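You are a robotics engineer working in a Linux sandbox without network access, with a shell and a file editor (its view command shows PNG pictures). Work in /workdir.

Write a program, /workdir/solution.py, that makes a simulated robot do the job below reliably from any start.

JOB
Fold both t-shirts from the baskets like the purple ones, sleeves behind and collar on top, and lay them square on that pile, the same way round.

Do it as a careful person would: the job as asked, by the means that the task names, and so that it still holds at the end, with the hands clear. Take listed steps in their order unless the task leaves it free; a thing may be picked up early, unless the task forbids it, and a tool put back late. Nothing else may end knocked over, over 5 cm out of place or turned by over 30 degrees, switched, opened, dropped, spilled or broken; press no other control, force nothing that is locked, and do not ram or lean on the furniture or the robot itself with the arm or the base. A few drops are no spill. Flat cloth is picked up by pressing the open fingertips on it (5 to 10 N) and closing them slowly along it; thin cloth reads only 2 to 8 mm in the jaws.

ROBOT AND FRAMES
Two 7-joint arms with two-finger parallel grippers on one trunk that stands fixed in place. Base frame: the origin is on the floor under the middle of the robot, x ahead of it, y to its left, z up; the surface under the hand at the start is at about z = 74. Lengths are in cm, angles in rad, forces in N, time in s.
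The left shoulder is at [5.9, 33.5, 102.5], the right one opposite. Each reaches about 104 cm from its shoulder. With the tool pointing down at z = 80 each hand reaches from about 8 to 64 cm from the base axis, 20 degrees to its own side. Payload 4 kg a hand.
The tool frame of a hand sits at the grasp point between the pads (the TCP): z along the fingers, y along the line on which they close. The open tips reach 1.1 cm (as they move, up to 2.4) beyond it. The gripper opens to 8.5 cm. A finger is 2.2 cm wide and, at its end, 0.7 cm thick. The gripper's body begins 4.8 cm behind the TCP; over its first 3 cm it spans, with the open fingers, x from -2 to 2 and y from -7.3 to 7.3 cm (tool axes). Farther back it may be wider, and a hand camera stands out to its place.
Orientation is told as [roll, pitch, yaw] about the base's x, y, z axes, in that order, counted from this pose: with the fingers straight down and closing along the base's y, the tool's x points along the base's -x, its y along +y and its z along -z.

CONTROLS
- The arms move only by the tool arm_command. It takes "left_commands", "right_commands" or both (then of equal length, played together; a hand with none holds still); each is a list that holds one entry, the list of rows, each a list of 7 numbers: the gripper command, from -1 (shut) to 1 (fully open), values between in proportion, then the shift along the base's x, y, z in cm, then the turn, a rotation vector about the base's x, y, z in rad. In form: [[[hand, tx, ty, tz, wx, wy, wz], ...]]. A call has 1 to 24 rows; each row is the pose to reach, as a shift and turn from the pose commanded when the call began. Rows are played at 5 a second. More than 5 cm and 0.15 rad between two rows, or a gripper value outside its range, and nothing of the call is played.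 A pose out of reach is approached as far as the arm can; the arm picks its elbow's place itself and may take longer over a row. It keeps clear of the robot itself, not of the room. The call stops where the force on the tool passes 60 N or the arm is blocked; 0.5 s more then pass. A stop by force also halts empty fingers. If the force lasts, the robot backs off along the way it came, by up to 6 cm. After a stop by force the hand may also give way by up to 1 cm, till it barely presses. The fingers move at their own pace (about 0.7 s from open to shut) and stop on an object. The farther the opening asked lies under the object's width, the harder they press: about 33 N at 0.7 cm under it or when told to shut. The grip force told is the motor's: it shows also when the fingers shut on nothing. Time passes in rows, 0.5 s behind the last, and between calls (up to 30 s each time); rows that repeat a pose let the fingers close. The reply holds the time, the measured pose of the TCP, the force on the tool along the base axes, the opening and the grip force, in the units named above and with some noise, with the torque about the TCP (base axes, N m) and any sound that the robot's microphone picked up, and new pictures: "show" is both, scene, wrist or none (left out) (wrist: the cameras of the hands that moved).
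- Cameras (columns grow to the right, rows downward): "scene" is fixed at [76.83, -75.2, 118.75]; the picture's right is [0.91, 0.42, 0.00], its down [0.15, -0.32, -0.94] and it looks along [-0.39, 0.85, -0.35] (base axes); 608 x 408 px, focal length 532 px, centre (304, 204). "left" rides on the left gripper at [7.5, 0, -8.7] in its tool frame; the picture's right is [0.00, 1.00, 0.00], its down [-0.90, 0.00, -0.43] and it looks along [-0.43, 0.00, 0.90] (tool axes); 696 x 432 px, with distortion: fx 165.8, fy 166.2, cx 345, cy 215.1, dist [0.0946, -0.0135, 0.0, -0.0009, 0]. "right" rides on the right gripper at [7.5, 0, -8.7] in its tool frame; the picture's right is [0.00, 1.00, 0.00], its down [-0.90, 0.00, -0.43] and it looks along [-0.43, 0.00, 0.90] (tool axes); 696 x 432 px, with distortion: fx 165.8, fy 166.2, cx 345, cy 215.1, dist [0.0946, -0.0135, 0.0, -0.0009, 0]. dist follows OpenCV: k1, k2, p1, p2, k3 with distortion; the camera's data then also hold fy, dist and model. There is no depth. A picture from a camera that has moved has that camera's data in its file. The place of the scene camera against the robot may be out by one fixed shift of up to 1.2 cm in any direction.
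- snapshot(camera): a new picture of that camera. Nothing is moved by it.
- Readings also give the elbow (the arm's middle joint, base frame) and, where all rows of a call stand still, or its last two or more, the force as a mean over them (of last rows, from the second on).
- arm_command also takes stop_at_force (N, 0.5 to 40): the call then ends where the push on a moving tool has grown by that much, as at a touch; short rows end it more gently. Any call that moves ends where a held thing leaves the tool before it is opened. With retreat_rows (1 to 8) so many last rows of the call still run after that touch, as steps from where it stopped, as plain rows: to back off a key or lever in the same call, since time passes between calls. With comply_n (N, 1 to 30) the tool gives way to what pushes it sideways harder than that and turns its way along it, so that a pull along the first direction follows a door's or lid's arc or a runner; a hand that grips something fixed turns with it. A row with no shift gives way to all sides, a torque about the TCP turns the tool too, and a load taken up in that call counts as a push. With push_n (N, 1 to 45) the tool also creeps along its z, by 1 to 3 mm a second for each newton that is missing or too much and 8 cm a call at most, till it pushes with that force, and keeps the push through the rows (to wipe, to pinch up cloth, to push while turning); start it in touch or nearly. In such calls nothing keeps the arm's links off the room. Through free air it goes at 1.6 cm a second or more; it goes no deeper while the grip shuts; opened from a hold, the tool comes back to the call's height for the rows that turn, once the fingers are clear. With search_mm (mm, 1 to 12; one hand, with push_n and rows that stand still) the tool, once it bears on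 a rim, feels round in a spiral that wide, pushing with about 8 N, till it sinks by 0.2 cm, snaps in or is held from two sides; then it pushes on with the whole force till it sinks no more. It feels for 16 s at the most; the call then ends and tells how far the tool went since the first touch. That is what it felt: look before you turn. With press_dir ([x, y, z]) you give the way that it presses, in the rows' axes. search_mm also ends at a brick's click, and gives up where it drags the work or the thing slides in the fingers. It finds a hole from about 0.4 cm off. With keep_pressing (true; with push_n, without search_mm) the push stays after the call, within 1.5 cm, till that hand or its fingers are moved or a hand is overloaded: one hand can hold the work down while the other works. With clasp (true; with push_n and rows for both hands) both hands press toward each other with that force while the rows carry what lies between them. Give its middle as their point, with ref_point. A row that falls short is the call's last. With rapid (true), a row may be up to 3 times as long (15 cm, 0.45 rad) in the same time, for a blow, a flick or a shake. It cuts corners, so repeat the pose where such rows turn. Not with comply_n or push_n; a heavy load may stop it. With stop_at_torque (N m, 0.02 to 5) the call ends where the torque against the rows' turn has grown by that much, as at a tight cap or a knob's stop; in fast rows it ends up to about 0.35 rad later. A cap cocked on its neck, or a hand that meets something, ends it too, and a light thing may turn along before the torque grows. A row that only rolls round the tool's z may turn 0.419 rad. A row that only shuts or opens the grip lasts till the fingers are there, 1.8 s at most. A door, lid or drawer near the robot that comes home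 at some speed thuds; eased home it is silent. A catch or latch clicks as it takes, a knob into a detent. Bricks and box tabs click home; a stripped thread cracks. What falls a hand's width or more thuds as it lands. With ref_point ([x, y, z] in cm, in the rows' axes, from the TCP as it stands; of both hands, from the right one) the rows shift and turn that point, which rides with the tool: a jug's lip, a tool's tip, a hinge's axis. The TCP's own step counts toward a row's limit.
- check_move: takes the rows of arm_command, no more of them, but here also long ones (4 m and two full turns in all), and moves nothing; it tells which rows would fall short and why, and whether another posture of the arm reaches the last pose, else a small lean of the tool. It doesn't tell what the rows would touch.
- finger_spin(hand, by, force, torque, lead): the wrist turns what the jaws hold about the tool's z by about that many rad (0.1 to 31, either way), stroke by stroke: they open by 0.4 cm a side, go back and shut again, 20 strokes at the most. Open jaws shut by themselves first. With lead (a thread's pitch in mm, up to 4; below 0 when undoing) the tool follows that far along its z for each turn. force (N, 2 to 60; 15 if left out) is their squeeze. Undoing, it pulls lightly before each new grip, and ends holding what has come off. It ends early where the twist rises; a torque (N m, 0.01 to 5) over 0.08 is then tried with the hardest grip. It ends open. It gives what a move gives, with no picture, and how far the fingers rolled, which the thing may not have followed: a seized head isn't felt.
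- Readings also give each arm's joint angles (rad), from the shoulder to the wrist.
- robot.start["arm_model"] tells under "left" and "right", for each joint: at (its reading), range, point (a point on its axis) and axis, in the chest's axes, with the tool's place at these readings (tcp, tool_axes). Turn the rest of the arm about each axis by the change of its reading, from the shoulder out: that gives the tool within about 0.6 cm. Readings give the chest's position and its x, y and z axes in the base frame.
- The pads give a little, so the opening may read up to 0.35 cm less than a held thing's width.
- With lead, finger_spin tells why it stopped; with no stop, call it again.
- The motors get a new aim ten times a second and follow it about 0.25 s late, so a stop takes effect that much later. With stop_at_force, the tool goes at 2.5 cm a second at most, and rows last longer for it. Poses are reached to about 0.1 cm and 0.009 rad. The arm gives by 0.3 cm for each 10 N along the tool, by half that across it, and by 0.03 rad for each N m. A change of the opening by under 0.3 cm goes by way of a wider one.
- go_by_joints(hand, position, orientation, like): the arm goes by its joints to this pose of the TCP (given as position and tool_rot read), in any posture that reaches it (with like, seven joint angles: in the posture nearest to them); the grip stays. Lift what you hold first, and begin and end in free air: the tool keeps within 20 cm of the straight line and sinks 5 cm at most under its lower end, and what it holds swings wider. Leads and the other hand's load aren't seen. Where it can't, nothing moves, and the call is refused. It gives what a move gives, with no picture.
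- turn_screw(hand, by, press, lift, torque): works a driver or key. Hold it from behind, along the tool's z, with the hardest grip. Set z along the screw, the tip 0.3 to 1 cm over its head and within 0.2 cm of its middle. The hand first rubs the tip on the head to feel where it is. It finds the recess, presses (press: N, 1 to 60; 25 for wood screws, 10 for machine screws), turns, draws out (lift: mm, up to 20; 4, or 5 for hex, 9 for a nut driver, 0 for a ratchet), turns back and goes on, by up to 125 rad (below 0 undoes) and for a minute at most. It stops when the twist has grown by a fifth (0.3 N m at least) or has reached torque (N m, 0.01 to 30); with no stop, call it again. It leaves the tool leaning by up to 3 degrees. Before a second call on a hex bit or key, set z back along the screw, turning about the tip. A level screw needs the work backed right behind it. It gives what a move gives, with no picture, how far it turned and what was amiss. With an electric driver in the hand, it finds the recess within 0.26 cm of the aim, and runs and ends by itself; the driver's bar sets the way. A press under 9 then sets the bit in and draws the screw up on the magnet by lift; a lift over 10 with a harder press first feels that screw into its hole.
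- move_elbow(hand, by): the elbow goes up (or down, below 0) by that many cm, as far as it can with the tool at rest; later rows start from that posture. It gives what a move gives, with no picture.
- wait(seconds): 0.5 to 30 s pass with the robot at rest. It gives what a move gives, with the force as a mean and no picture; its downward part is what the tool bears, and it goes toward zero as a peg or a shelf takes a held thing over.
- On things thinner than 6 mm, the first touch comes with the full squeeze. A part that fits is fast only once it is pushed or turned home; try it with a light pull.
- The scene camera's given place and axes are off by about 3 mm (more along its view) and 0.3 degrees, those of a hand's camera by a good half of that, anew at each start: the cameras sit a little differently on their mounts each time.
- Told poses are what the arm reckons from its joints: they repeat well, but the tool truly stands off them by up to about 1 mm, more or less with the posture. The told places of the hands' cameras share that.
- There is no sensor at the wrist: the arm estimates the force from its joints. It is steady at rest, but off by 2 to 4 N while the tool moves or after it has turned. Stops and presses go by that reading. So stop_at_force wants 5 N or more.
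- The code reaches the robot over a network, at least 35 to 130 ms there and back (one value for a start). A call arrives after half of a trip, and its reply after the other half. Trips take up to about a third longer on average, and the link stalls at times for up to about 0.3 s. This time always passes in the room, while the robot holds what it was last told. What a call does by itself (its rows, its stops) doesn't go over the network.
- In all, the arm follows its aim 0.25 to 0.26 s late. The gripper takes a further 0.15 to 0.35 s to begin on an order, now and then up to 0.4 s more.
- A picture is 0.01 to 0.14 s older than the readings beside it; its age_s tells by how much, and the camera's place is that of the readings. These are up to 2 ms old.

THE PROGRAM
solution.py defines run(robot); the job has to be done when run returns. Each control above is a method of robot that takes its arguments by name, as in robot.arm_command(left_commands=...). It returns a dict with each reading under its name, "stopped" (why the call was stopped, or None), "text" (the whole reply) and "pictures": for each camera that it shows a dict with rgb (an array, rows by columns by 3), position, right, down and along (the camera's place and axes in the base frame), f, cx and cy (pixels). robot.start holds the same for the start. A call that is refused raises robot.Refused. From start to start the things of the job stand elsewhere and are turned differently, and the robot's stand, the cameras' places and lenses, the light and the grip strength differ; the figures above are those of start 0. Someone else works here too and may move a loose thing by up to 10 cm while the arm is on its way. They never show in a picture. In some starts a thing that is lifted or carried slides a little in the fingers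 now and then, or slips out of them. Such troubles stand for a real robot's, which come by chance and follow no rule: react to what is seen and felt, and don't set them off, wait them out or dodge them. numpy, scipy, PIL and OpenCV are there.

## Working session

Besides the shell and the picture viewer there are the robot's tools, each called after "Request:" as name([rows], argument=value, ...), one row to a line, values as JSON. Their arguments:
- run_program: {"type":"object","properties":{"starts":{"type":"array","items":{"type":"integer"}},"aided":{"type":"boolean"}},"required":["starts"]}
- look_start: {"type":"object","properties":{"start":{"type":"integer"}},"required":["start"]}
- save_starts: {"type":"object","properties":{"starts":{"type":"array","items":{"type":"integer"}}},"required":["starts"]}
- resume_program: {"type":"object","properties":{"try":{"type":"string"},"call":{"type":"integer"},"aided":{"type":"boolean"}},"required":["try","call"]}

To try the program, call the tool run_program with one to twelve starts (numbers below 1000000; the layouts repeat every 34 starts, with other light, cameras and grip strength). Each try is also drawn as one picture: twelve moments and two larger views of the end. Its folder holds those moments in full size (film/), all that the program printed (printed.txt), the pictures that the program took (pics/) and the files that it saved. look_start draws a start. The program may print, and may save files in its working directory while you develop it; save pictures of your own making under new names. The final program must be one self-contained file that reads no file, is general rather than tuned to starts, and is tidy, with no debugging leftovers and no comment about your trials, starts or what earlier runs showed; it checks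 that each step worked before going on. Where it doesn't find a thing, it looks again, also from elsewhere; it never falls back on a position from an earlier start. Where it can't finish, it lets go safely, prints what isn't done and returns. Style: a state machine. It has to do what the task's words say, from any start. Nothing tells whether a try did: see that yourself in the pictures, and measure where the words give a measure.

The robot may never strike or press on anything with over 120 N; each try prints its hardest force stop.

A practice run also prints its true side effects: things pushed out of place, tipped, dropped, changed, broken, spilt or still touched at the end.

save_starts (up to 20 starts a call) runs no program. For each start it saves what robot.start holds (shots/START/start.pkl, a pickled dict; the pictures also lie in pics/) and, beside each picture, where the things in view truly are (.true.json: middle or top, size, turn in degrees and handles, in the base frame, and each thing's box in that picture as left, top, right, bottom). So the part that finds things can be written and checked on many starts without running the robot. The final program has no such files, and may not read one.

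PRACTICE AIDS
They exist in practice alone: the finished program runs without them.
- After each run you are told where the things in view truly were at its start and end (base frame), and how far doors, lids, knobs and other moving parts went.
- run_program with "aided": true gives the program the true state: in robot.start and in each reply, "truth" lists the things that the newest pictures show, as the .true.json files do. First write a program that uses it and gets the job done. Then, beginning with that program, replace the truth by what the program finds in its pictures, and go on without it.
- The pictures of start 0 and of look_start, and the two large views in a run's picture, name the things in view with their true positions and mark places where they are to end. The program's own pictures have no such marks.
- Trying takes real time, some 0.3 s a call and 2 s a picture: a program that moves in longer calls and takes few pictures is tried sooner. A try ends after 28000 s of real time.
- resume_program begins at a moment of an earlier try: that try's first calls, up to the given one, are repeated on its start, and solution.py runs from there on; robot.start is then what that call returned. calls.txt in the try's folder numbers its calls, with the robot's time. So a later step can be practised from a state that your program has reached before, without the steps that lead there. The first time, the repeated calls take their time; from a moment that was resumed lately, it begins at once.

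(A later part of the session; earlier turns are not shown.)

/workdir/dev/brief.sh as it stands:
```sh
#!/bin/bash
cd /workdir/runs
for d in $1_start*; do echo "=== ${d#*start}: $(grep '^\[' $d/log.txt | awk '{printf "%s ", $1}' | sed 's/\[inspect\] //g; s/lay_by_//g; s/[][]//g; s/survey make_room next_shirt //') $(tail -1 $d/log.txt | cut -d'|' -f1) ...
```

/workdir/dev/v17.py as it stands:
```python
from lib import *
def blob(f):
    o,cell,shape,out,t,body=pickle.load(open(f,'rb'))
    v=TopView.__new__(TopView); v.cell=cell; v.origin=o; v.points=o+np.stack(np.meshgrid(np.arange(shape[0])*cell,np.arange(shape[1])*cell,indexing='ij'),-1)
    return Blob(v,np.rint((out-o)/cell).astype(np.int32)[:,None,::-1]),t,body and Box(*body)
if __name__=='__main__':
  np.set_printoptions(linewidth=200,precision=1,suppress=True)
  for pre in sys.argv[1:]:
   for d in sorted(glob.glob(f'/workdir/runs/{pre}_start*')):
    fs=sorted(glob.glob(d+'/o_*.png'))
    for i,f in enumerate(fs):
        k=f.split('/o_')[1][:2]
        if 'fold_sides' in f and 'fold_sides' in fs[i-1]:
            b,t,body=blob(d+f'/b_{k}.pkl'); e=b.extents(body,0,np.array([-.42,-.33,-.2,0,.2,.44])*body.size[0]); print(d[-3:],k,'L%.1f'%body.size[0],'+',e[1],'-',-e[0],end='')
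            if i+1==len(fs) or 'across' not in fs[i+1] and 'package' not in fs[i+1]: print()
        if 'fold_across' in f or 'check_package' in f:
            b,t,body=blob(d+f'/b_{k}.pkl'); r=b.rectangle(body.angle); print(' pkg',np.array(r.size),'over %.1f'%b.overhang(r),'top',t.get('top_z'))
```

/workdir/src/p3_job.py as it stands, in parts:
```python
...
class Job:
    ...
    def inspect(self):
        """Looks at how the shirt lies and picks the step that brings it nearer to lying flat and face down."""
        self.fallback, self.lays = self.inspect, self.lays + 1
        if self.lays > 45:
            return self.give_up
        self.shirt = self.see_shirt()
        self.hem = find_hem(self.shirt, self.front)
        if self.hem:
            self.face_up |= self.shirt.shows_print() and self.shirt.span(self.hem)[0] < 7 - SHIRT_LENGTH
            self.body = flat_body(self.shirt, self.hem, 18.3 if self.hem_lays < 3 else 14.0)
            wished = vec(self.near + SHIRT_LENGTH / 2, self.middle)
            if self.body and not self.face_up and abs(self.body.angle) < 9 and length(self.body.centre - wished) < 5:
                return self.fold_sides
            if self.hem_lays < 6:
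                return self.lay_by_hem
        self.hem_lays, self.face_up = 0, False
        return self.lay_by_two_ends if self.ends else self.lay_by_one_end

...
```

Request:
run_program(starts=[476,478,480,483,484,485,488,492,494,501,506,508], aided=true)

```text
start 476: the program ran to its end; ended at 558 s after 237 calls; force stops 0; side effects: none; picture: runs/017_start476/film.png
truly, at the start (base frame, cm): yellow t-shirt middle [53.0, 54.7, 77.0], its own corners (two of the hem, then the upper outer ends) [[51.2, 55.4, 74.5], [54.7, 49.6, 74.5], [56.9, 46.0, 74.9], [46.3, 61.9, 74.5]], the middle of its top edge [53.1, 43.2, 74.5], 24% lying open; orange t-shirt middle [62.5, -17.4, 77.0], its own corners (two of the hem, then the upper outer ends) [[64.0, -18.5, 74.5], [62.1, -12.0, 74.5], [60.9, -8.0, 74.9], [67.1, -26.0, 74.5]], the middle of its top edge [65.3, -6.2, 74.5], 24% lying open; cream basket middle [53.7, 53.1, 76.0], turned -90.0 degrees
truly, at the end (base frame, cm): yellow t-shirt middle [83.7, 47.7, 79.6], its own corners (two of the hem, then the upper outer ends) [[90.7, 54.4, 79.3], [94.5, 40.4, 78.9], [85.6, 44.7, 79.4], [84.2, 53.1, 79.3]], the middle of its top edge [95.4, 46.3, 78.3], 30% lying open; orange t-shirt middle [61.7, 15.3, 74.8], its own corners (two of the hem, then the upper outer ends) [[84.0, 16.5, 75.8], [84.4, 13.1, 75.6], [53.5, 10.9, 75.0], [52.3, 21.3, 76.9]], the middle of its top edge [42.1, 14.6, 74.2], 51% lying open
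truly, parts that move: pink kit box inner wall turns from 90 (shut) to 0 (open) degrees: 0 at the start, 0 to 0 on the way, 0 at the end; pink kit box wall top turns from 90 (shut) to 0 (open) degrees: -0 at the start, -0 to -0 on the way, -0 at the end; pink kit box right front ear turns from 90 (shut) to 0 (open) degrees: -0 at the start, -0 to -0 on the way, -0 at the end; pink kit box front wall turns from 90 (shut) to 0 (open) degrees: -0 at the start, -0 to -0 on the way, -0 at the end; pink kit box right side turns from 90 (shut) to 0 (open) degrees: -0 at the start, -0 to -0 on the way, -0 at the end; pink kit box left front ear turns from 90 (shut) to 0 (open) degrees: -0 at the start, -0 to -0 on the way, -0 at the end

start 478: the program ran to its end; ended at 577 s after 242 calls; force stops 0; side effects: none; picture: runs/017_start478/film.png
truly, at the start (base frame, cm): yellow t-shirt middle [59.7, 35.8, 77.0], its own corners (two of the hem, then the upper outer ends) [[58.1, 36.9, 74.5], [60.4, 30.5, 74.5], [61.9, 26.5, 74.9], [54.5, 44.2, 74.5]], the middle of its top edge [57.7, 24.5, 74.5], 24% lying open; orange t-shirt middle [61.1, -39.0, 77.0], its own corners (two of the hem, then the upper outer ends) [[62.9, -39.5, 74.5], [58.7, -34.2, 74.5], [56.1, -30.9, 74.9], [68.6, -45.3, 74.5]], the middle of its top edge [59.4, -27.6, 74.5], 24% lying open; cream basket middle [60.1, 34.1, 76.0], turned -101.0 degrees
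truly, at the end (base frame, cm): yellow t-shirt middle [90.0, 32.0, 79.7], its own corners (two of the hem, then the upper outer ends) [[98.0, 37.1, 79.5], [98.3, 26.6, 78.7], [94.3, 30.8, 79.4], [90.0, 37.5, 80.1]], the middle of its top edge [101.7, 33.3, 78.3], 29% lying open; orange t-shirt middle [71.9, -7.0, 75.5], its own corners (two of the hem, then the upper outer ends) [[50.5, 3.9, 74.2], [66.5, -7.4, 74.2], [90.7, -14.9, 76.7], [81.1, -1.6, 74.1]], the middle of its top edge [76.9, -9.3, 74.4], 39% lying open; cream basket middle [60.1, 34.1, 76.0], turned -101.0 degrees
truly, parts that move: pink kit box inner wall turns from 90 (shut) to 0 (open) degrees: 0 at the start, 0 to 0 on the way, 0 at the end; pink kit box wall top turns from 90 (shut) to 0 (open) degrees: -0 at the start, -0 to -0 on the way, -0 at the end; pink kit box right front ear turns from 90 (shut) to 0 (open) degrees: -0 at the start, -0 to -0 on the way, -0 at the end; pink kit box front wall turns from 90 (shut) to 0 (open) degrees: -0 at the start, -0 to -0 on the way, -0 at the end; pink kit box left front ear turns from 90 (shut) to 0 (open) degrees: -0 at the start, -0 to -0 on the way, -0 at the end; pink kit box left side turns from 90 (shut) to 0 (open) degrees: -0 at the start, -0 to -0 on the way, -0 at the end; pink kit box right side turns from 90 (shut) to 0 (open) degrees: -0 at the start, -0 to -0 on the way, -0 at the end; pink kit box left back ear turns from 90 (shut) to 0 (open) degrees: 0 at the start, 0 to 0 on the way, 0 at the end

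start 480: the program ran to its end; ended at 499 s after 216 calls; force stops 0; side effects: none; picture: runs/017_start480/film.png
truly, at the start (base frame, cm): yellow t-shirt middle [39.0, 36.3, 77.0], its own corners (two of the hem, then the upper outer ends) [[37.3, 37.2, 74.5], [40.2, 31.1, 74.5], [42.0, 27.3, 74.9], [33.1, 44.2, 74.5]], the middle of its top edge [38.0, 24.8, 74.5], 24% lying open; orange t-shirt middle [50.0, -33.0, 77.0], its own corners (two of the hem, then the upper outer ends) [[51.6, -34.2, 74.5], [49.4, -27.7, 74.5], [48.1, -23.7, 74.9], [55.0, -41.5, 74.5]], the middle of its top edge [52.3, -21.8, 74.5], 23% lying open; folded purple t-shirt middle [69.5, 34.6, 77.1], turned -89.0 degrees; folded purple t-shirt middle [70.5, 35.0, 75.0], turned -91.0 degrees; cream basket middle [39.6, 34.6, 76.0], turned -95.0 degrees; grey basket middle [49.6, -31.3, 76.0], turned -102.0 degrees
truly, at the end (base frame, cm): yellow t-shirt middle [69.8, 34.7, 79.3], its own corners (two of the hem, then the upper outer ends) [[78.4, 41.0, 78.8], [80.2, 28.8, 78.6], [70.4, 30.5, 79.1], [73.5, 38.1, 79.4]], the middle of its top edge [81.0, 34.2, 78.1], 29% lying open; orange t-shirt middle [68.9, 35.9, 81.6], its own corners (two of the hem, then the upper outer ends) [[75.7, 44.7, 80.1], [73.5, 26.8, 81.9], [71.7, 29.7, 80.9], [70.8, 42.5, 82.1]], the middle of its top edge [80.8, 34.9, 78.5], 33% lying open; cream basket middle [39.6, 34.6, 76.0], turned -95.0 degrees; grey basket middle [48.6, -31.1, 76.0], turned -102.0 degrees; pink kit box inner wall middle [41.2, -63.1, 74.1], turned to 0.0 degrees (shut 90.0, open 0.0); pink kit box wall top middle [41.2, -65.9, 74.1], turned to -0.0 degrees (shut 90.0, open 0.0); folded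 purple t-shirt middle [69.4, 34.5, 77.1], turned -89.0 degrees; pink kit box front wall middle [41.2, -68.7, 74.1], turned to -0.0 degrees (shut 90.0, open 0.0); pink kit box left front ear middle [51.4, -68.7, 74.1], turned to -0.0 degrees (shut 90.0, open 0.0); folded purple t-shirt middle [70.5, 34.9, 75.0], turned -92.0 degrees; pink kit box right front ear middle [31.1, -68.7, 74.1], turned to -0.0 degrees (shut 90.0, open 0.0); bead pot middle [59.2, -69.0, 74.8], turned -90.0 degrees
truly, parts that move: pink kit box inner wall turns from 90 (shut) to 0 (open) degrees: 0 at the start, 0 to 0 on the way, 0 at the end; pink kit box wall top turns from 90 (shut) to 0 (open) degrees: -0 at the start, -0 to -0 on the way, -0 at the end; pink kit box front wall turns from 90 (shut) to 0 (open) degrees: -0 at the start, -0 to -0 on the way, -0 at the end; pink kit box right front ear turns from 90 (shut) to 0 (open) degrees: -0 at the start, -0 to -0 on the way, -0 at the end; pink kit box left front ear turns from 90 (shut) to 0 (open) degrees: -0 at the start, -0 to -0 on the way, -0 at the end; pink kit box left side turns from 90 (shut) to 0 (open) degrees: -0 at the start, -0 to -0 on the way, -0 at the end; pink kit box right side turns from 90 (shut) to 0 (open) degrees: -0 at the start, -0 to -0 on the way, -0 at the end; pink kit box left back ear turns from 90 (shut) to 0 (open) degrees: 0 at the start, 0 to 0 on the way, 0 at the end
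Both shirts lie folded on the pile.

start 483: the program ran to its end; ended at 556 s after 234 calls; force stops 0; side effects: club pile was pushed out of place; club yellow is still touched; picture: runs/017_start483/film.png
truly, at the start (base frame, cm): yellow t-shirt middle [38.1, 72.6, 77.0], its own corners (two of the hem, then the upper outer ends) [[36.3, 73.3, 74.5], [39.8, 67.5, 74.5], [42.0, 63.9, 74.9], [31.4, 79.8, 74.5]], the middle of its top edge [38.2, 61.1, 74.5], 24% lying open; orange t-shirt middle [36.6, 5.3, 77.0], its own corners (two of the hem, then the upper outer ends) [[38.3, 4.6, 74.5], [34.7, 10.3, 74.5], [32.4, 13.9, 74.9], [43.4, -1.7, 74.5]], the middle of its top edge [36.0, 16.8, 74.5], 24% lying open; grey basket middle [35.8, 6.9, 76.0], turned -88.0 degrees; cream basket middle [38.8, 71.0, 76.0], turned -90.0 degrees; folded purple t-shirt middle [64.5, 69.6, 77.1], turned -89.0 degrees; folded purple t-shirt middle [65.5, 70.0, 75.0], turned -91.0 degrees; pink kit box inner wall middle [36.2, -28.1, 74.1], turned to 0.0 degrees (shut 90.0, open 0.0)
truly, at the end (base frame, cm): yellow t-shirt middle [63.8, 63.9, 79.2], its own corners (two of the hem, then the upper outer ends) [[72.8, 70.8, 78.3], [70.4, 50.5, 74.7], [64.8, 59.0, 78.7], [70.4, 70.1, 79.1]], the middle of its top edge [76.5, 62.9, 78.4], 34% lying open; orange t-shirt middle [34.9, -6.7, 77.0], its own corners (two of the hem, then the upper outer ends) [[36.7, -7.4, 74.5], [33.2, -1.6, 74.5], [31.0, 2.0, 74.9], [41.6, -13.9, 74.5]], the middle of its top edge [34.8, 4.8, 74.5], 24% lying open; folded purple t-shirt middle [65.2, 63.1, 77.1], turned -90.0 degrees; folded purple t-shirt middle [65.9, 62.9, 75.0], turned -93.0 degrees; cream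 basket middle [38.8, 71.8, 76.0], turned -89.0 degrees; grey basket middle [34.2, -5.1, 76.0], turned -90.0 degrees
truly, parts that move: pink kit box inner wall turns from 90 (shut) to 0 (open) degrees: 0 at the start, 0 to 0 on the way, 0 at the end; pink kit box wall top turns from 90 (shut) to 0 (open) degrees: -0 at the start, -0 to -0 on the way, -0 at the end; pink kit box front wall turns from 90 (shut) to 0 (open) degrees: -0 at the start, -0 to -0 on the way, -0 at the end; pink kit box right front ear turns from 90 (shut) to 0 (open) degrees: -0 at the start, -0 to -0 on the way, -0 at the end; pink kit box left front ear turns from 90 (shut) to 0 (open) degrees: -0 at the start, -0 to -0 on the way, -0 at the end; pink kit box left side turns from 90 (shut) to 0 (open) degrees: -0 at the start, -0 to -0 on the way, -0 at the end; pink kit box left back ear turns from 90 (shut) to 0 (open) degrees: 0 at the start, 0 to 0 on the way, 0 at the end; pink kit box back wall turns from 90 (shut) to 0 (open) degrees: -0 at the start, -0 to -0 on the way, -0 at the end

start 484: the program ran to its end; ended at 537 s after 212 calls; force stops 0; side effects: none; picture: runs/017_start484/film.png
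truly, at the start (base frame, cm): yellow t-shirt middle [59.6, 65.7, 77.0], its own corners (two of the hem, then the upper outer ends) [[57.8, 66.4, 74.5], [61.2, 60.6, 74.5], [63.3, 56.9, 74.9], [53.0, 73.0, 74.5]], the middle of its top edge [59.6, 54.2, 74.5], 24% lying open; orange t-shirt middle [72.2, -6.8, 77.0], its own corners (two of the hem, then the upper outer ends) [[74.0, -7.6, 74.5], [70.8, -1.7, 74.5], [68.8, 2.1, 74.9], [78.6, -14.3, 74.5]], the middle of its top edge [72.6, 4.7, 74.5], 24% lying open; cream basket middle [60.3, 64.0, 76.0], turned -90.0 degrees; grey basket middle [71.6, -5.2, 76.0], turned -92.0 degrees
truly, at the end (base frame, cm): yellow t-shirt middle [67.3, 25.4, 74.5], its own corners (two of the hem, then the upper outer ends) [[90.2, 10.7, 74.4], [89.5, 41.9, 74.7], [59.9, 45.0, 74.1], [56.5, 8.3, 74.6]], the middle of its top edge [47.1, 24.9, 74.2], 94% lying open; orange t-shirt middle [60.3, -13.1, 76.9], its own corners (two of the hem, then the upper outer ends) [[62.0, -13.9, 74.5], [58.5, -8.1, 74.5], [56.4, -4.4, 74.9], [66.8, -20.5, 74.5]], the middle of its top edge [60.2, -1.6, 74.5], 24% lying open; folded purple t-shirt middle [89.5, 64.6, 77.1], turned -89.0 degrees; folded purple t-shirt middle [90.5, 65.0, 75.0], turned -91.0 degrees; grey basket middle [59.5, -11.6, 76.0], turned -90.0 degrees; cream basket middle [60.3, 64.0, 76.0], turned -90.0 degrees
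truly, parts that move: pink kit box inner wall turns from 90 (shut) to 0 (open) degrees: 0 at the start, 0 to 0 on the way, 0 at the end; pink kit box wall top turns from 90 (shut) to 0 (open) degrees: -0 at the start, -0 to -0 on the way, -0 at the end; pink kit box front wall turns from 90 (shut) to 0 (open) degrees: -0 at the start, -0 to -0 on the way, -0 at the end; pink kit box right front ear turns from 90 (shut) to 0 (open) degrees: -0 at the start, -0 to -0 on the way, -0 at the end; pink kit box left front ear turns from 90 (shut) to 0 (open) degrees: -0 at the start, -0 to -0 on the way, -0 at the end; pink kit box right side turns from 90 (shut) to 0 (open) degrees: -0 at the start, -0 to -0 on the way, -0 at the end; pink kit box right back ear turns from 90 (shut) to 0 (open) degrees: 0 at the start, 0 to 0 on the way, 0 at the end; pink kit box back wall turns from 90 (shut) to 0 (open) degrees: -0 at the start, -0 to -0 on the way, -0 at the end

start 485: the program ran to its end; ended at 486 s after 220 calls; force stops 0; side effects: none; picture: runs/017_start485/film.png
truly, at the start (base frame, cm): yellow t-shirt middle [58.3, 34.6, 77.0], its own corners (two of the hem, then the upper outer ends) [[56.5, 35.4, 74.5], [59.9, 29.5, 74.5], [62.1, 25.9, 74.9], [51.7, 41.9, 74.5]], the middle of its top edge [58.3, 23.1, 74.5], 24% lying open; orange t-shirt middle [69.0, -36.3, 77.0], its own corners (two of the hem, then the upper outer ends) [[70.1, -37.9, 74.5], [70.2, -31.1, 74.5], [70.2, -26.9, 74.9], [70.9, -45.9, 74.5]], the middle of its top edge [74.9, -26.4, 74.5], 24% lying open; cream basket middle [59.0, 33.0, 76.0], turned -90.0 degrees
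truly, at the end (base frame, cm): yellow t-shirt middle [84.7, 25.9, 79.4], its own corners (two of the hem, then the upper outer ends) [[92.9, 35.4, 78.1], [93.2, 19.4, 78.8], [88.5, 22.3, 79.4], [86.0, 31.7, 79.2]], the middle of its top edge [96.5, 25.0, 77.9], 29% lying open; orange t-shirt middle [84.7, 25.6, 81.6], its own corners (two of the hem, then the upper outer ends) [[87.2, 36.0, 81.8], [91.5, 15.1, 77.3], [91.4, 21.7, 80.6], [86.8, 28.6, 82.7]], the middle of its top edge [97.1, 26.3, 77.6], 35% lying open; cream basket middle [57.9, 33.4, 76.0], turned -93.0 degrees; pink kit box inner wall middle [56.2, -68.1, 74.1], turned to 0.0 degrees (shut 90.0, open 0.0); grey basket middle [69.2, -34.4, 76.0], turned -121.0 degrees; pink kit box right front ear middle [46.0, -73.7, 74.1], turned to -0.0 degrees (shut 90.0, open 0.0); pink kit box wall top middle [56.2, -70.9, 74.1], turned to -0.0 degrees (shut 90.0, open 0.0)
truly, parts that move: pink kit box inner wall turns from 90 (shut) to 0 (open) degrees: 0 at the start, 0 to 0 on the way, 0 at the end; pink kit box wall top turns from 90 (shut) to 0 (open) degrees: -0 at the start, -0 to -0 on the way, -0 at the end; pink kit box right front ear turns from 90 (shut) to 0 (open) degrees: -0 at the start, -0 to -0 on the way, -0 at the end; pink kit box left front ear turns from 90 (shut) to 0 (open) degrees: -0 at the start, -0 to -0 on the way, -0 at the end; pink kit box front wall turns from 90 (shut) to 0 (open) degrees: -0 at the start, -0 to -0 on the way, -0 at the end; pink kit box left side turns from 90 (shut) to 0 (open) degrees: -0 at the start, -0 to -0 on the way, -0 at the end; pink kit box right side turns from 90 (shut) to 0 (open) degrees: -0 at the start, -0 to -0 on the way, -0 at the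 end; pink kit box left back ear turns from 90 (shut) to 0 (open) degrees: 0 at the start, 0 to 0 on the way, 0 at the end
Both shirts lie folded on the pile.

start 488: the program ran to its end; ended at 528 s after 236 calls; force stops 0; side effects: none; picture: runs/017_start488/film.png
truly, at the start (base frame, cm): yellow t-shirt middle [43.7, 53.2, 77.0], its own corners (two of the hem, then the upper outer ends) [[42.1, 54.3, 74.5], [44.7, 48.0, 74.5], [46.4, 44.1, 74.9], [38.2, 61.4, 74.5]], the middle of its top edge [42.2, 41.8, 74.5], 24% lying open; orange t-shirt middle [50.7, -20.2, 77.0], its own corners (two of the hem, then the upper outer ends) [[52.5, -20.9, 74.5], [48.9, -15.2, 74.5], [46.6, -11.6, 74.9], [57.4, -27.3, 74.5]], the middle of its top edge [50.3, -8.7, 74.5], 24% lying open; cream basket middle [44.3, 51.6, 76.0], turned -98.0 degrees; grey basket middle [49.9, -18.6, 76.0], turned -89.0 degrees
truly, at the end (base frame, cm): yellow t-shirt middle [73.7, 49.6, 79.3], its own corners (two of the hem, then the upper outer ends) [[80.1, 56.0, 78.7], [82.6, 44.6, 78.6], [79.9, 42.6, 79.6], [77.5, 50.7, 78.8]], the middle of its top edge [86.0, 50.3, 77.4], 31% lying open; orange t-shirt middle [73.4, 50.1, 81.9], its own corners (two of the hem, then the upper outer ends) [[78.7, 56.7, 81.2], [80.5, 41.2, 81.7], [78.9, 46.6, 82.4], [74.8, 52.0, 82.4]], the middle of its top edge [85.5, 50.7, 78.4], 31% lying open; cream basket middle [44.3, 51.6, 76.0], turned -98.0 degrees; folded purple t-shirt middle [74.1, 49.0, 77.1], turned -84.0 degrees; folded purple t-shirt middle [75.4, 49.5, 75.0], turned -87.0 degrees
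truly, parts that move: pink kit box inner wall turns from 90 (shut) to 0 (open) degrees: 0 at the start, 0 to 0 on the way, 0 at the end; pink kit box wall top turns from 90 (shut) to 0 (open) degrees: -0 at the start, -0 to -0 on the way, -0 at the end; pink kit box front wall turns from 90 (shut) to 0 (open) degrees: -0 at the start, -0 to -0 on the way, -0 at the end; pink kit box right front ear turns from 90 (shut) to 0 (open) degrees: -0 at the start, -0 to -0 on the way, -0 at the end; pink kit box left front ear turns from 90 (shut) to 0 (open) degrees: -0 at the start, -0 to -0 on the way, -0 at the end; pink kit box right side turns from 90 (shut) to 0 (open) degrees: -0 at the start, -0 to -0 on the way, -0 at the end; pink kit box left side turns from 90 (shut) to 0 (open) degrees: -0 at the start, -0 to -0 on the way, -0 at the end; pink kit box left back ear turns from 90 (shut) to 0 (open) degrees: 0 at the start, 0 to 0 on the way, 0 at the end

start 492: the program ran to its end; ended at 546 s after 244 calls; force stops 0; side effects: none; picture: runs/017_start492/film.png
truly, at the start (base frame, cm): yellow t-shirt middle [50.1, 61.3, 77.0], its own corners (two of the hem, then the upper outer ends) [[48.3, 61.9, 74.5], [52.3, 56.4, 74.5], [54.8, 53.0, 74.9], [42.8, 67.9, 74.5]], the middle of its top edge [51.3, 49.8, 74.5], 24% lying open; orange t-shirt middle [60.8, -6.4, 77.0], its own corners (two of the hem, then the upper outer ends) [[62.5, -7.4, 74.5], [59.9, -1.2, 74.5], [58.2, 2.7, 74.9], [66.4, -14.5, 74.5]], the middle of its top edge [62.3, 5.0, 74.5], 24% lying open; cream basket middle [51.0, 59.8, 76.0], turned -84.0 degrees; grey basket middle [60.3, -4.7, 76.0], turned -98.0 degrees; folded purple t-shirt middle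 [79.5, 59.6, 77.1], turned -89.0 degrees; folded purple t-shirt middle [80.5, 60.0, 75.0], turned -91.0 degrees
truly, at the end (base frame, cm): yellow t-shirt middle [78.7, 57.4, 79.6], its own corners (two of the hem, then the upper outer ends) [[86.5, 61.8, 79.0], [87.2, 48.5, 79.1], [80.7, 51.7, 79.6], [83.0, 63.9, 80.4]], the middle of its top edge [90.7, 56.4, 78.3], 30% lying open; orange t-shirt middle [57.6, 21.6, 74.8], its own corners (two of the hem, then the upper outer ends) [[79.1, 22.1, 75.5], [80.3, 17.9, 76.0], [49.4, 18.3, 74.9], [48.8, 30.2, 76.6]], the middle of its top edge [38.2, 20.5, 74.2], 51% lying open
truly, parts that move: pink kit box inner wall turns from 90 (shut) to 0 (open) degrees: 0 at the start, 0 to 0 on the way, 0 at the end; pink kit box wall top turns from 90 (shut) to 0 (open) degrees: -0 at the start, -0 to -0 on the way, -0 at the end; pink kit box front wall turns from 90 (shut) to 0 (open) degrees: -0 at the start, -0 to -0 on the way, -0 at the end; pink kit box right front ear turns from 90 (shut) to 0 (open) degrees: -0 at the start, -0 to -0 on the way, -0 at the end; pink kit box left front ear turns from 90 (shut) to 0 (open) degrees: -0 at the start, -0 to -0 on the way, -0 at the end; pink kit box right side turns from 90 (shut) to 0 (open) degrees: -0 at the start, -0 to -0 on the way, -0 at the end; pink kit box left side turns from 90 (shut) to 0 (open) degrees: -0 at the start, -0 to -0 on the way, -0 at the end; pink kit box right back ear turns from 90 (shut) to 0 (open) degrees: 0 at the start, 0 to 0 on the way, 0 at the end

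start 494: the program ran to its end; ended at 602 s after 249 calls; force stops 0; side effects: club basket was pushed out of place; club pile was pushed out of place; picture: runs/017_start494/film.png
truly, at the start (base frame, cm): yellow t-shirt middle [64.7, 53.4, 77.0], its own corners (two of the hem, then the upper outer ends) [[63.0, 54.3, 74.5], [66.0, 48.2, 74.5], [67.9, 44.5, 74.9], [58.6, 61.1, 74.5]], the middle of its top edge [63.9, 41.9, 74.5], 24% lying open; orange t-shirt middle [86.4, -27.2, 77.0], its own corners (two of the hem, then the upper outer ends) [[88.2, -27.9, 74.5], [84.5, -22.2, 74.5], [82.2, -18.7, 74.9], [93.3, -34.2, 74.5]], the middle of its top edge [85.8, -15.7, 74.5], 24% lying open
truly, at the end (base frame, cm): yellow t-shirt middle [72.7, 13.1, 74.5], its own corners (two of the hem, then the upper outer ends) [[93.0, 28.4, 74.9], [95.2, -0.7, 75.6], [59.6, -1.5, 76.2], [59.5, 30.3, 75.8]], the middle of its top edge [52.6, 12.9, 74.4], 92% lying open; orange t-shirt middle [65.3, -27.2, 76.9], its own corners (two of the hem, then the upper outer ends) [[67.1, -27.9, 74.5], [63.6, -22.1, 74.5], [61.5, -18.5, 74.9], [71.9, -34.5, 74.5]], the middle of its top edge [65.2, -15.6, 74.5], 24% lying open; folded purple t-shirt middle [98.7, 46.2, 77.1], turned -92.0 degrees; folded purple t-shirt middle [99.3, 46.2, 75.0], turned -90.0 degrees; cream basket middle [65.3, 51.8, 76.0], turned -94.0 degrees; grey basket middle [64.6, -25.6, 76.0], turned -90.0 degrees
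truly, parts that move: pink kit box inner wall turns from 90 (shut) to 0 (open) degrees: 0 at the start, 0 to 0 on the way, 0 at the end; pink kit box wall top turns from 90 (shut) to 0 (open) degrees: -0 at the start, -0 to -0 on the way, -0 at the end; pink kit box left front ear turns from 90 (shut) to 0 (open) degrees: -0 at the start, -0 to -0 on the way, -0 at the end; pink kit box front wall turns from 90 (shut) to 0 (open) degrees: -0 at the start, -0 to -0 on the way, -0 at the end; pink kit box right front ear turns from 90 (shut) to 0 (open) degrees: -0 at the start, -0 to -0 on the way, -0 at the end; pink kit box right side turns from 90 (shut) to 0 (open) degrees: -0 at the start, -0 to -0 on the way, -0 at the end

start 501: the program ran to its end; ended at 570 s after 242 calls; force stops 0; side effects: none; picture: runs/017_start501/film.png
truly, at the start (base frame, cm): yellow t-shirt middle [56.1, 42.0, 77.0], its own corners (two of the hem, then the upper outer ends) [[54.3, 42.7, 74.5], [57.9, 36.9, 74.5], [60.1, 33.4, 74.9], [49.3, 49.1, 74.5]], the middle of its top edge [56.4, 30.5, 74.5], 24% lying open; orange t-shirt middle [76.0, -34.1, 77.0], its own corners (two of the hem, then the upper outer ends) [[77.9, -34.0, 74.5], [72.2, -30.3, 74.5], [68.7, -28.0, 74.9], [85.2, -37.6, 74.5]], the middle of its top edge [70.8, -23.8, 74.5], 24% lying open; cream basket middle [56.9, 40.4, 76.0], turned -89.0 degrees
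truly, at the end (base frame, cm): yellow t-shirt middle [84.9, 37.7, 79.6], its own corners (two of the hem, then the upper outer ends) [[94.3, 43.7, 78.8], [94.1, 31.1, 78.8], [87.3, 33.9, 78.6], [91.0, 42.7, 80.2]], the middle of its top edge [95.8, 36.8, 78.3], 30% lying open; orange t-shirt middle [62.4, 1.6, 74.5], its own corners (two of the hem, then the upper outer ends) [[84.5, -14.4, 74.2], [85.5, 16.1, 74.8], [56.6, 20.5, 74.1], [52.7, -14.3, 74.1]], the middle of its top edge [42.3, 2.2, 74.2], 90% lying open; folded purple t-shirt middle [84.8, 36.7, 77.1], turned -89.0 degrees; folded purple t-shirt middle [85.8, 36.6, 75.0], turned -92.0 degrees; cream basket middle [57.1, 41.0, 76.0], turned -89.0 degrees; grey basket middle [54.0, -35.8, 76.0], turned -90.0 degrees
truly, parts that move: pink kit box inner wall turns from 90 (shut) to 0 (open) degrees: 0 at the start, 0 to 0 on the way, 0 at the end; pink kit box wall top turns from 90 (shut) to 0 (open) degrees: -0 at the start, -0 to -0 on the way, -0 at the end; pink kit box left front ear turns from 90 (shut) to 0 (open) degrees: -0 at the start, -0 to -0 on the way, -0 at the end; pink kit box front wall turns from 90 (shut) to 0 (open) degrees: -0 at the start, -0 to -0 on the way, -0 at the end; pink kit box right front ear turns from 90 (shut) to 0 (open) degrees: -0 at the start, -0 to -0 on the way, -0 at the end; pink kit box left side turns from 90 (shut) to 0 (open) degrees: -0 at the start, -0 to -0 on the way, -0 at the end; pink kit box right side turns from 90 (shut) to 0 (open) degrees: -0 at the start, -0 to -0 on the way, -0 at the end; pink kit box left back ear turns from 90 (shut) to 0 (open) degrees: 0 at the start, 0 to 0 on the way, 0 at the end

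start 506: the program ran to its end; ended at 593 s after 254 calls; force stops 0; side effects: none; picture: runs/017_start506/film.png
truly, at the start (base frame, cm): yellow t-shirt middle [36.0, 80.0, 77.0], its own corners (two of the hem, then the upper outer ends) [[34.1, 80.5, 74.5], [38.4, 75.3, 74.5], [41.1, 72.0, 74.9], [28.3, 86.2, 74.5]], the middle of its top edge [37.8, 68.7, 74.5], 24% lying open; orange t-shirt middle [41.0, 8.4, 77.0], its own corners (two of the hem, then the upper outer ends) [[42.7, 7.6, 74.5], [39.3, 13.4, 74.5], [37.1, 17.0, 74.9], [47.6, 1.1, 74.5]], the middle of its top edge [40.9, 19.8, 74.5], 24% lying open; grey basket middle [40.2, 9.9, 76.0], turned -90.0 degrees; pink kit box inner wall middle [36.2, -18.1, 74.1], turned to 0.0 degrees (shut 90.0, open 0.0); pink kit box wall top middle [36.2, -20.9, 74.1], turned to -0.0 degrees (shut 90.0, open 0.0); pink kit box front wall middle [36.2, -23.7, 74.1], turned to -0.0 degrees (shut 90.0, open 0.0); pink kit box left front ear middle [46.4, -23.7, 74.1], turned to -0.0 degrees (shut 90.0, open 0.0); pink kit box right front ear middle [26.1, -23.7, 74.1], turned to -0.0 degrees (shut 90.0, open 0.0)
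truly, at the end (base frame, cm): yellow t-shirt middle [64.6, 77.4, 79.5], its own corners (two of the hem, then the upper outer ends) [[72.5, 80.7, 78.6], [74.3, 68.4, 79.0], [68.2, 72.4, 78.9], [66.9, 84.0, 79.8]], the middle of its top edge [76.0, 77.8, 77.1], 29% lying open; orange t-shirt middle [42.4, 43.3, 76.0], its own corners (two of the hem, then the upper outer ends) [[54.5, 39.0, 74.2], [51.4, 48.7, 74.2], [43.3, 48.9, 75.6], [48.7, 29.3, 74.6]], the middle of its top edge [45.3, 42.5, 74.6], 30% lying open; cream basket middle [36.9, 78.6, 76.0], turned -81.0 degrees; pink kit box left back ear middle [46.4, -45.0, 74.1], turned to 0.0 degrees (shut 90.0, open 0.0); pink kit box back wall middle [36.2, -45.1, 74.1], turned to -0.0 degrees (shut 90.0, open 0.0); elastic reel middle [54.2, -47.0, 74.8], turned -90.0 degrees; bead pot middle [54.2, -39.0, 74.8], turned -90.0 degrees; pink kit box left lid wing middle [45.3, -55.6, 74.1], turned to 0.0 degrees (shut 90.0, open 0.0); pink kit box left side middle [46.4, -34.4, 74.1], turned to -0.0 degrees (shut 90.0, open 0.0); leaflet middle [69.9, -41.0, 87.3], turned -90.0 degrees; pink kit box lid middle [36.2, -55.2, 74.1], turned to 0.0 degrees (shut 90.0, open 0.0); pink kit box middle [36.2, -34.4, 74.1], turned -180.0 degrees; clasp tin middle [54.2, -56.0, 74.8], turned -85.0 degrees; bead pot middle [54.2, -31.5, 74.8], turned -90.0 degrees; pink kit box right back ear middle [26.1, -45.0, 74.1], turned to 0.0 degrees (shut 90.0, open 0.0); folded purple t-shirt middle [64.1, 76.2, 77.1], turned -86.0 degrees
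truly, parts that move: pink kit box inner wall turns from 90 (shut) to 0 (open) degrees: 0 at the start, 0 to 0 on the way, 0 at the end; pink kit box wall top turns from 90 (shut) to 0 (open) degrees: -0 at the start, -0 to -0 on the way, -0 at the end; pink kit box front wall turns from 90 (shut) to 0 (open) degrees: -0 at the start, -0 to -0 on the way, -0 at the end; pink kit box left front ear turns from 90 (shut) to 0 (open) degrees: -0 at the start, -0 to -0 on the way, -0 at the end; pink kit box right front ear turns from 90 (shut) to 0 (open) degrees: -0 at the start, -0 to -0 on the way, -0 at the end; pink kit box left back ear turns from 90 (shut) to 0 (open) degrees: 0 at the start, 0 to 0 on the way, 0 at the end; pink kit box back wall turns from 90 (shut) to 0 (open) degrees: -0 at the start, -0 to -0 on the way, -0 at the end; pink kit box left lid wing turns from 90 (shut) to 0 (open) degrees: 0 at the start, 0 to 0 on the way, 0 at the end

start 508: the program ran to its end; ended at 549 s after 245 calls; force stops 0; side effects: none; picture: runs/017_start508/film.png
truly, at the start (base frame, cm): yellow t-shirt middle [58.3, 57.0, 77.0], its own corners (two of the hem, then the upper outer ends) [[56.5, 57.9, 74.5], [59.5, 51.9, 74.5], [61.4, 48.1, 74.9], [52.2, 64.8, 74.5]], the middle of its top edge [57.5, 45.6, 74.5], 24% lying open; orange t-shirt middle [73.3, -18.2, 77.0], its own corners (two of the hem, then the upper outer ends) [[75.2, -18.6, 74.5], [70.5, -13.7, 74.5], [67.5, -10.7, 74.9], [81.4, -23.8, 74.5]], the middle of its top edge [70.5, -7.1, 74.5], 24% lying open; cream basket middle [58.9, 55.4, 76.0], turned -94.0 degrees
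truly, at the end (base frame, cm): yellow t-shirt middle [90.1, 53.5, 79.2], its own corners (two of the hem, then the upper outer ends) [[98.3, 62.2, 76.1], [96.9, 46.4, 79.7], [94.0, 50.0, 79.7], [94.4, 54.9, 79.4]], the middle of its top edge [101.9, 51.5, 78.3], 31% lying open; orange t-shirt middle [67.3, 17.4, 74.5], its own corners (two of the hem, then the upper outer ends) [[89.9, 33.5, 74.2], [89.9, 3.1, 74.5], [58.6, 0.2, 74.1], [55.4, 34.8, 75.0]], the middle of its top edge [47.6, 17.3, 74.2], 93% lying open; folded purple t-shirt middle [90.6, 51.2, 77.1], turned -89.0 degrees; folded purple t-shirt middle [91.6, 51.2, 75.0], turned -91.0 degrees; grey basket middle [59.8, -21.0, 76.0], turned -90.0 degrees; cream basket middle [58.9, 55.4, 76.0], turned -94.0 degrees
truly, parts that move: pink kit box inner wall turns from 90 (shut) to 0 (open) degrees: 0 at the start, 0 to 0 on the way, 0 at the end; pink kit box wall top turns from 90 (shut) to 0 (open) degrees: -0 at the start, -0 to -0 on the way, -0 at the end; pink kit box front wall turns from 90 (shut) to 0 (open) degrees: -0 at the start, -0 to -0 on the way, -0 at the end; pink kit box right front ear turns from 90 (shut) to 0 (open) degrees: -0 at the start, -0 to -0 on the way, -0 at the end; pink kit box left front ear turns from 90 (shut) to 0 (open) degrees: -0 at the start, -0 to -0 on the way, -0 at the end; pink kit box right side turns from 90 (shut) to 0 (open) degrees: -0 at the start, -0 to -0 on the way, -0 at the end; pink kit box right back ear turns from 90 (shut) to 0 (open) degrees: 0 at the start, 0 to 0 on the way, 0 at the end; pink kit box left side turns from 90 (shut) to 0 (open) degrees: -0 at the start, -0 to -0 on the way, -0 at the end
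```

```bash
cd /workdir; dev/brief.sh 017 150 | sed 's/fold_sides fold_across check_package/FOLD/g; s/fetch_pile stack check_stack/STACK/g; s/one_end two_ends/o t/g; s/two_ends/t/g'; cd dev; python3 v17.py 017
```

```text
=== 476: o t hem FOLD STACK return_pile next_shirt o t recover o t t t t hem fold_sides fold_across end  [end] #237 t=557.1 real=5650 
TROUBLE lay_by_t ('the fingers shut on nothing') [[46, 29, 81, 0, 0, -42, 4], [78, -1, 81, 9, 19, 65, 4]]
LIMIT
=== 478: o t hem hem FOLD STACK return_pile next_shirt o t hem fold_sides recover recover o t t t one_end end  [end] #242 t=577.1 real=5608 
TROUBLE fold_sides ('a hand fell short of its pose') [[59, -29, 78, 12, -35, -71, 3], [87, -19, 76, 27, 0, 0, 3]]
TROUBLE recover ('a hand fell short of its pose') [[58, -29, 83, 11, -37, -70, 4], [87, -19, 83, 27, 0, 0, 4]]
LIMIT
=== 480: o t t t hem FOLD STACK next_shirt o t hem FOLD fetch_pile stack recover check_stack recover recover recover check_stack next_shirt tidy_up end  [end] #216 t=498.7 real=4497 
TROUBLE stack ('stopped in row 4 (left hand): the arm was blocked (forearm on something outside)' [[61, 42, 83, 48, 38, 108, 4], [60, 28, 83, 43, 50, 
TROUBLE check_stack ('a hand fell short of its pose') [[62, 42, 97, 35, 27, 71, 8], [59, 24, 97, 35, 35, -42, 8]]
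TROUBLE recover ('a hand fell short of its pose') [[62, 42, 98, 35, 26, 70, 4], [59, 24, 97, 35, 35, -42, 4]]
TROUBLE recover ('a hand fell short of its pose') [[62, 42, 100, 35, 26, 70, 4], [59, 24, 102, 35, 35, -42, 4]]
=== 483: o t t t o t t hem hem hem hem FOLD STACK return_pile recover end  [end] #234 t=555.7 real=5310 
TROUBLE return_pile ("stopped in row 2 (left hand): the force on the tool changed by as much as was asked" [[67, 53, 78, 0, 15, -77, 0], [39, 15, 104,
LIMIT
=== 484: o t hem FOLD start_over o t t hem t hem hem hem recover t t t hem end  [end] #212 t=537.4 real=5246 
TROUBLE lay_by_hem ('stopped in row 17 (left hand): the held thing left the tool' [[49, 41, 119, 14, -1, 0, 0], [49, 12, 118, 61, -10, -10, 0]]
LIMIT
=== 485: o t hem FOLD STACK return_pile next_shirt o t recover o t hem FOLD STACK next_shirt tidy_up end  [end] #220 t=486.1 real=5197 
TROUBLE lay_by_t ('the fingers shut on nothing') [[45, 10, 81, 0, 0, -30, 4], [76, -19, 81, 4, -2, -61, 4]]
=== 488: o t hem FOLD STACK return_pile next_shirt o t hem FOLD STACK return_pile next_shirt end  [end] #236 t=527.5 real=5370 
LIMIT
=== 492: o t hem FOLD STACK return_pile next_shirt o t t hem t t hem fold_sides fold_across end  [end] #244 t=546.2 real=5237 
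LIMIT
=== 494: o t hem FOLD fetch_pile stack recover return_pile t o t t t hem hem hem hem end  [end] #249 t=602.4 real=5305 
TROUBLE stack ('a hand fell short of its pose') [[106, 15, 103, 85, -12, 83, 0], [107, 2, 103, 79, 26, -74, 0]]
LIMIT
=== 501: o t hem FOLD STACK return_pile next_shirt o t t hem fold_sides recover o t t t hem end  [end] #242 t=569.6 real=5416 
TROUBLE fold_sides ('a hand fell short of its pose') [[81, -5, 82, 16, -68, -18, 4], [52, 2, 83, 2, -20, -2, 4]]
LIMIT
=== 506: o t hem FOLD STACK return_pile next_shirt o t t t hem FOLD start_over one_end end  [end] #254 t=593.3 real=5769 
LIMIT
=== 508: o t hem FOLD STACK return_pile next_shirt o t recover o t t t hem end  [end] #245 t=548.5 real=5317 
TROUBLE lay_by_t ('the fingers shut on nothing') [[51, 31, 81, 0, 0, -46, 4], [82, 1, 81, 18, 23, 57, 4]]
LIMIT
476 06 L43.9 + [10.5 10.8 10.4  9.9  9.7  8.9] - [8.3 8.5 8.7 8.7 8.9 8.2] pkg [21.2 19.1] over 1.0 top 79.3
476 19 L44.3 + [9.3 9.3 9.  8.7 8.4 8.1] - [9.5 9.2 9.3 9.  9.1 8.6]
478 07 L43.5 + [9.  9.3 9.3 9.4 9.5 8.5] - [8.8 9.  8.7 8.4 8.1 8. ] pkg [21.2 18. ] over 1.1 top 79.7
480 08 L43.5 + [9.2 9.9 9.6 9.3 8.8 8.2] - [8.6 8.6 8.6 8.7 8.5 8. ] pkg [20.8 18.2] over 1.0 top 80.4
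480 16 L43.5 + [9.7 9.7 9.5 9.6 9.4 8.9] - [8.5 8.8 8.7 8.9 9.4 9.3] pkg [22.  19.2] over 1.0 top 80.4
483 13 L40.6 + [9.3 9.7 9.5 9.5 9.4 8.7] - [8.3 8.9 9.1 9.1 9.2 9.1] pkg [21.8 19. ] over 0.8 top 80.2
484 06 L43.6 + [ 9.   9.4 10.7  9.2  9.3  8.9] - [6.9 7.1 7.1 7.3 7.  6.9] pkg [20.1 16.8] over 1.4 top 79.3
485 06 L43.7 + [9.1 9.3 9.3 9.1 9.  8.2] - [9.1 9.2 9.  8.9 9.  8.4] pkg [21.5 18.5] over 0.9 top 79.5
485 16 L43.9 + [ 9.7 10.3 10.  10.   9.6  8.1] - [8.3 8.5 8.5 8.5 8.2 7.4] pkg [23.2 18.8] over 1.0 top 79.5
488 06 L43.5 + [9.5 9.6 9.5 9.7 9.1 7.8] - [9.  9.1 9.  8.8 8.7 8.4] pkg [21.6 18.5] over 1.2 top 79.9
488 14 L43.5 + [9.2 9.5 9.4 9.  8.7 7.9] - [8.6 9.  9.4 9.7 9.5 8.3] pkg [22.4 18.7] over 1.1 top 79.2
492 06 L43.0 + [9.3 9.3 9.  8.9 8.6 7.8] - [8.5 8.5 8.8 8.8 8.7 8. ] pkg [21.3 18. ] over 1.1 top 80.2
492 18 L43.5 + [9.1 9.7 9.1 8.9 8.7 8.5] - [8.4 8.6 8.6 8.6 8.8 8.3]
494 06 L42.8 + [9.4 9.4 9.2 9.  9.1 8.2] - [8.4 8.4 8.6 8.7 8.9 8.5] pkg [21.3 17.9] over 0.8 top 80.0
501 06 L44.0 + [ 9.9 10.1  9.9  9.8  9.6  9.3] - [9.3 9.4 9.4 8.9 8.9 8.5] pkg [21.  19.3] over 0.8 top 79.8
506 06 L44.0 + [6.5 6.6 8.1 7.7 8.  7.7] - [ 9.8 10.2 10.2 10.1  9.7  9.1] pkg [21.  17.3] over 1.2 top 80.5
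506 16 L43.8 + [8.2 9.7 9.1 8.8 9.  8.6] - [9.1 9.3 9.1 9.2 8.8 8.9] pkg [21.3 18. ] over 1.8 top 79.5
508 06 L43.2 + [10.  10.   9.8  9.4  9.   8.3] - [8.3 8.5 8.7 8.9 9.  8.4] pkg [21.6 18.7] over 0.7 top 79.3
```

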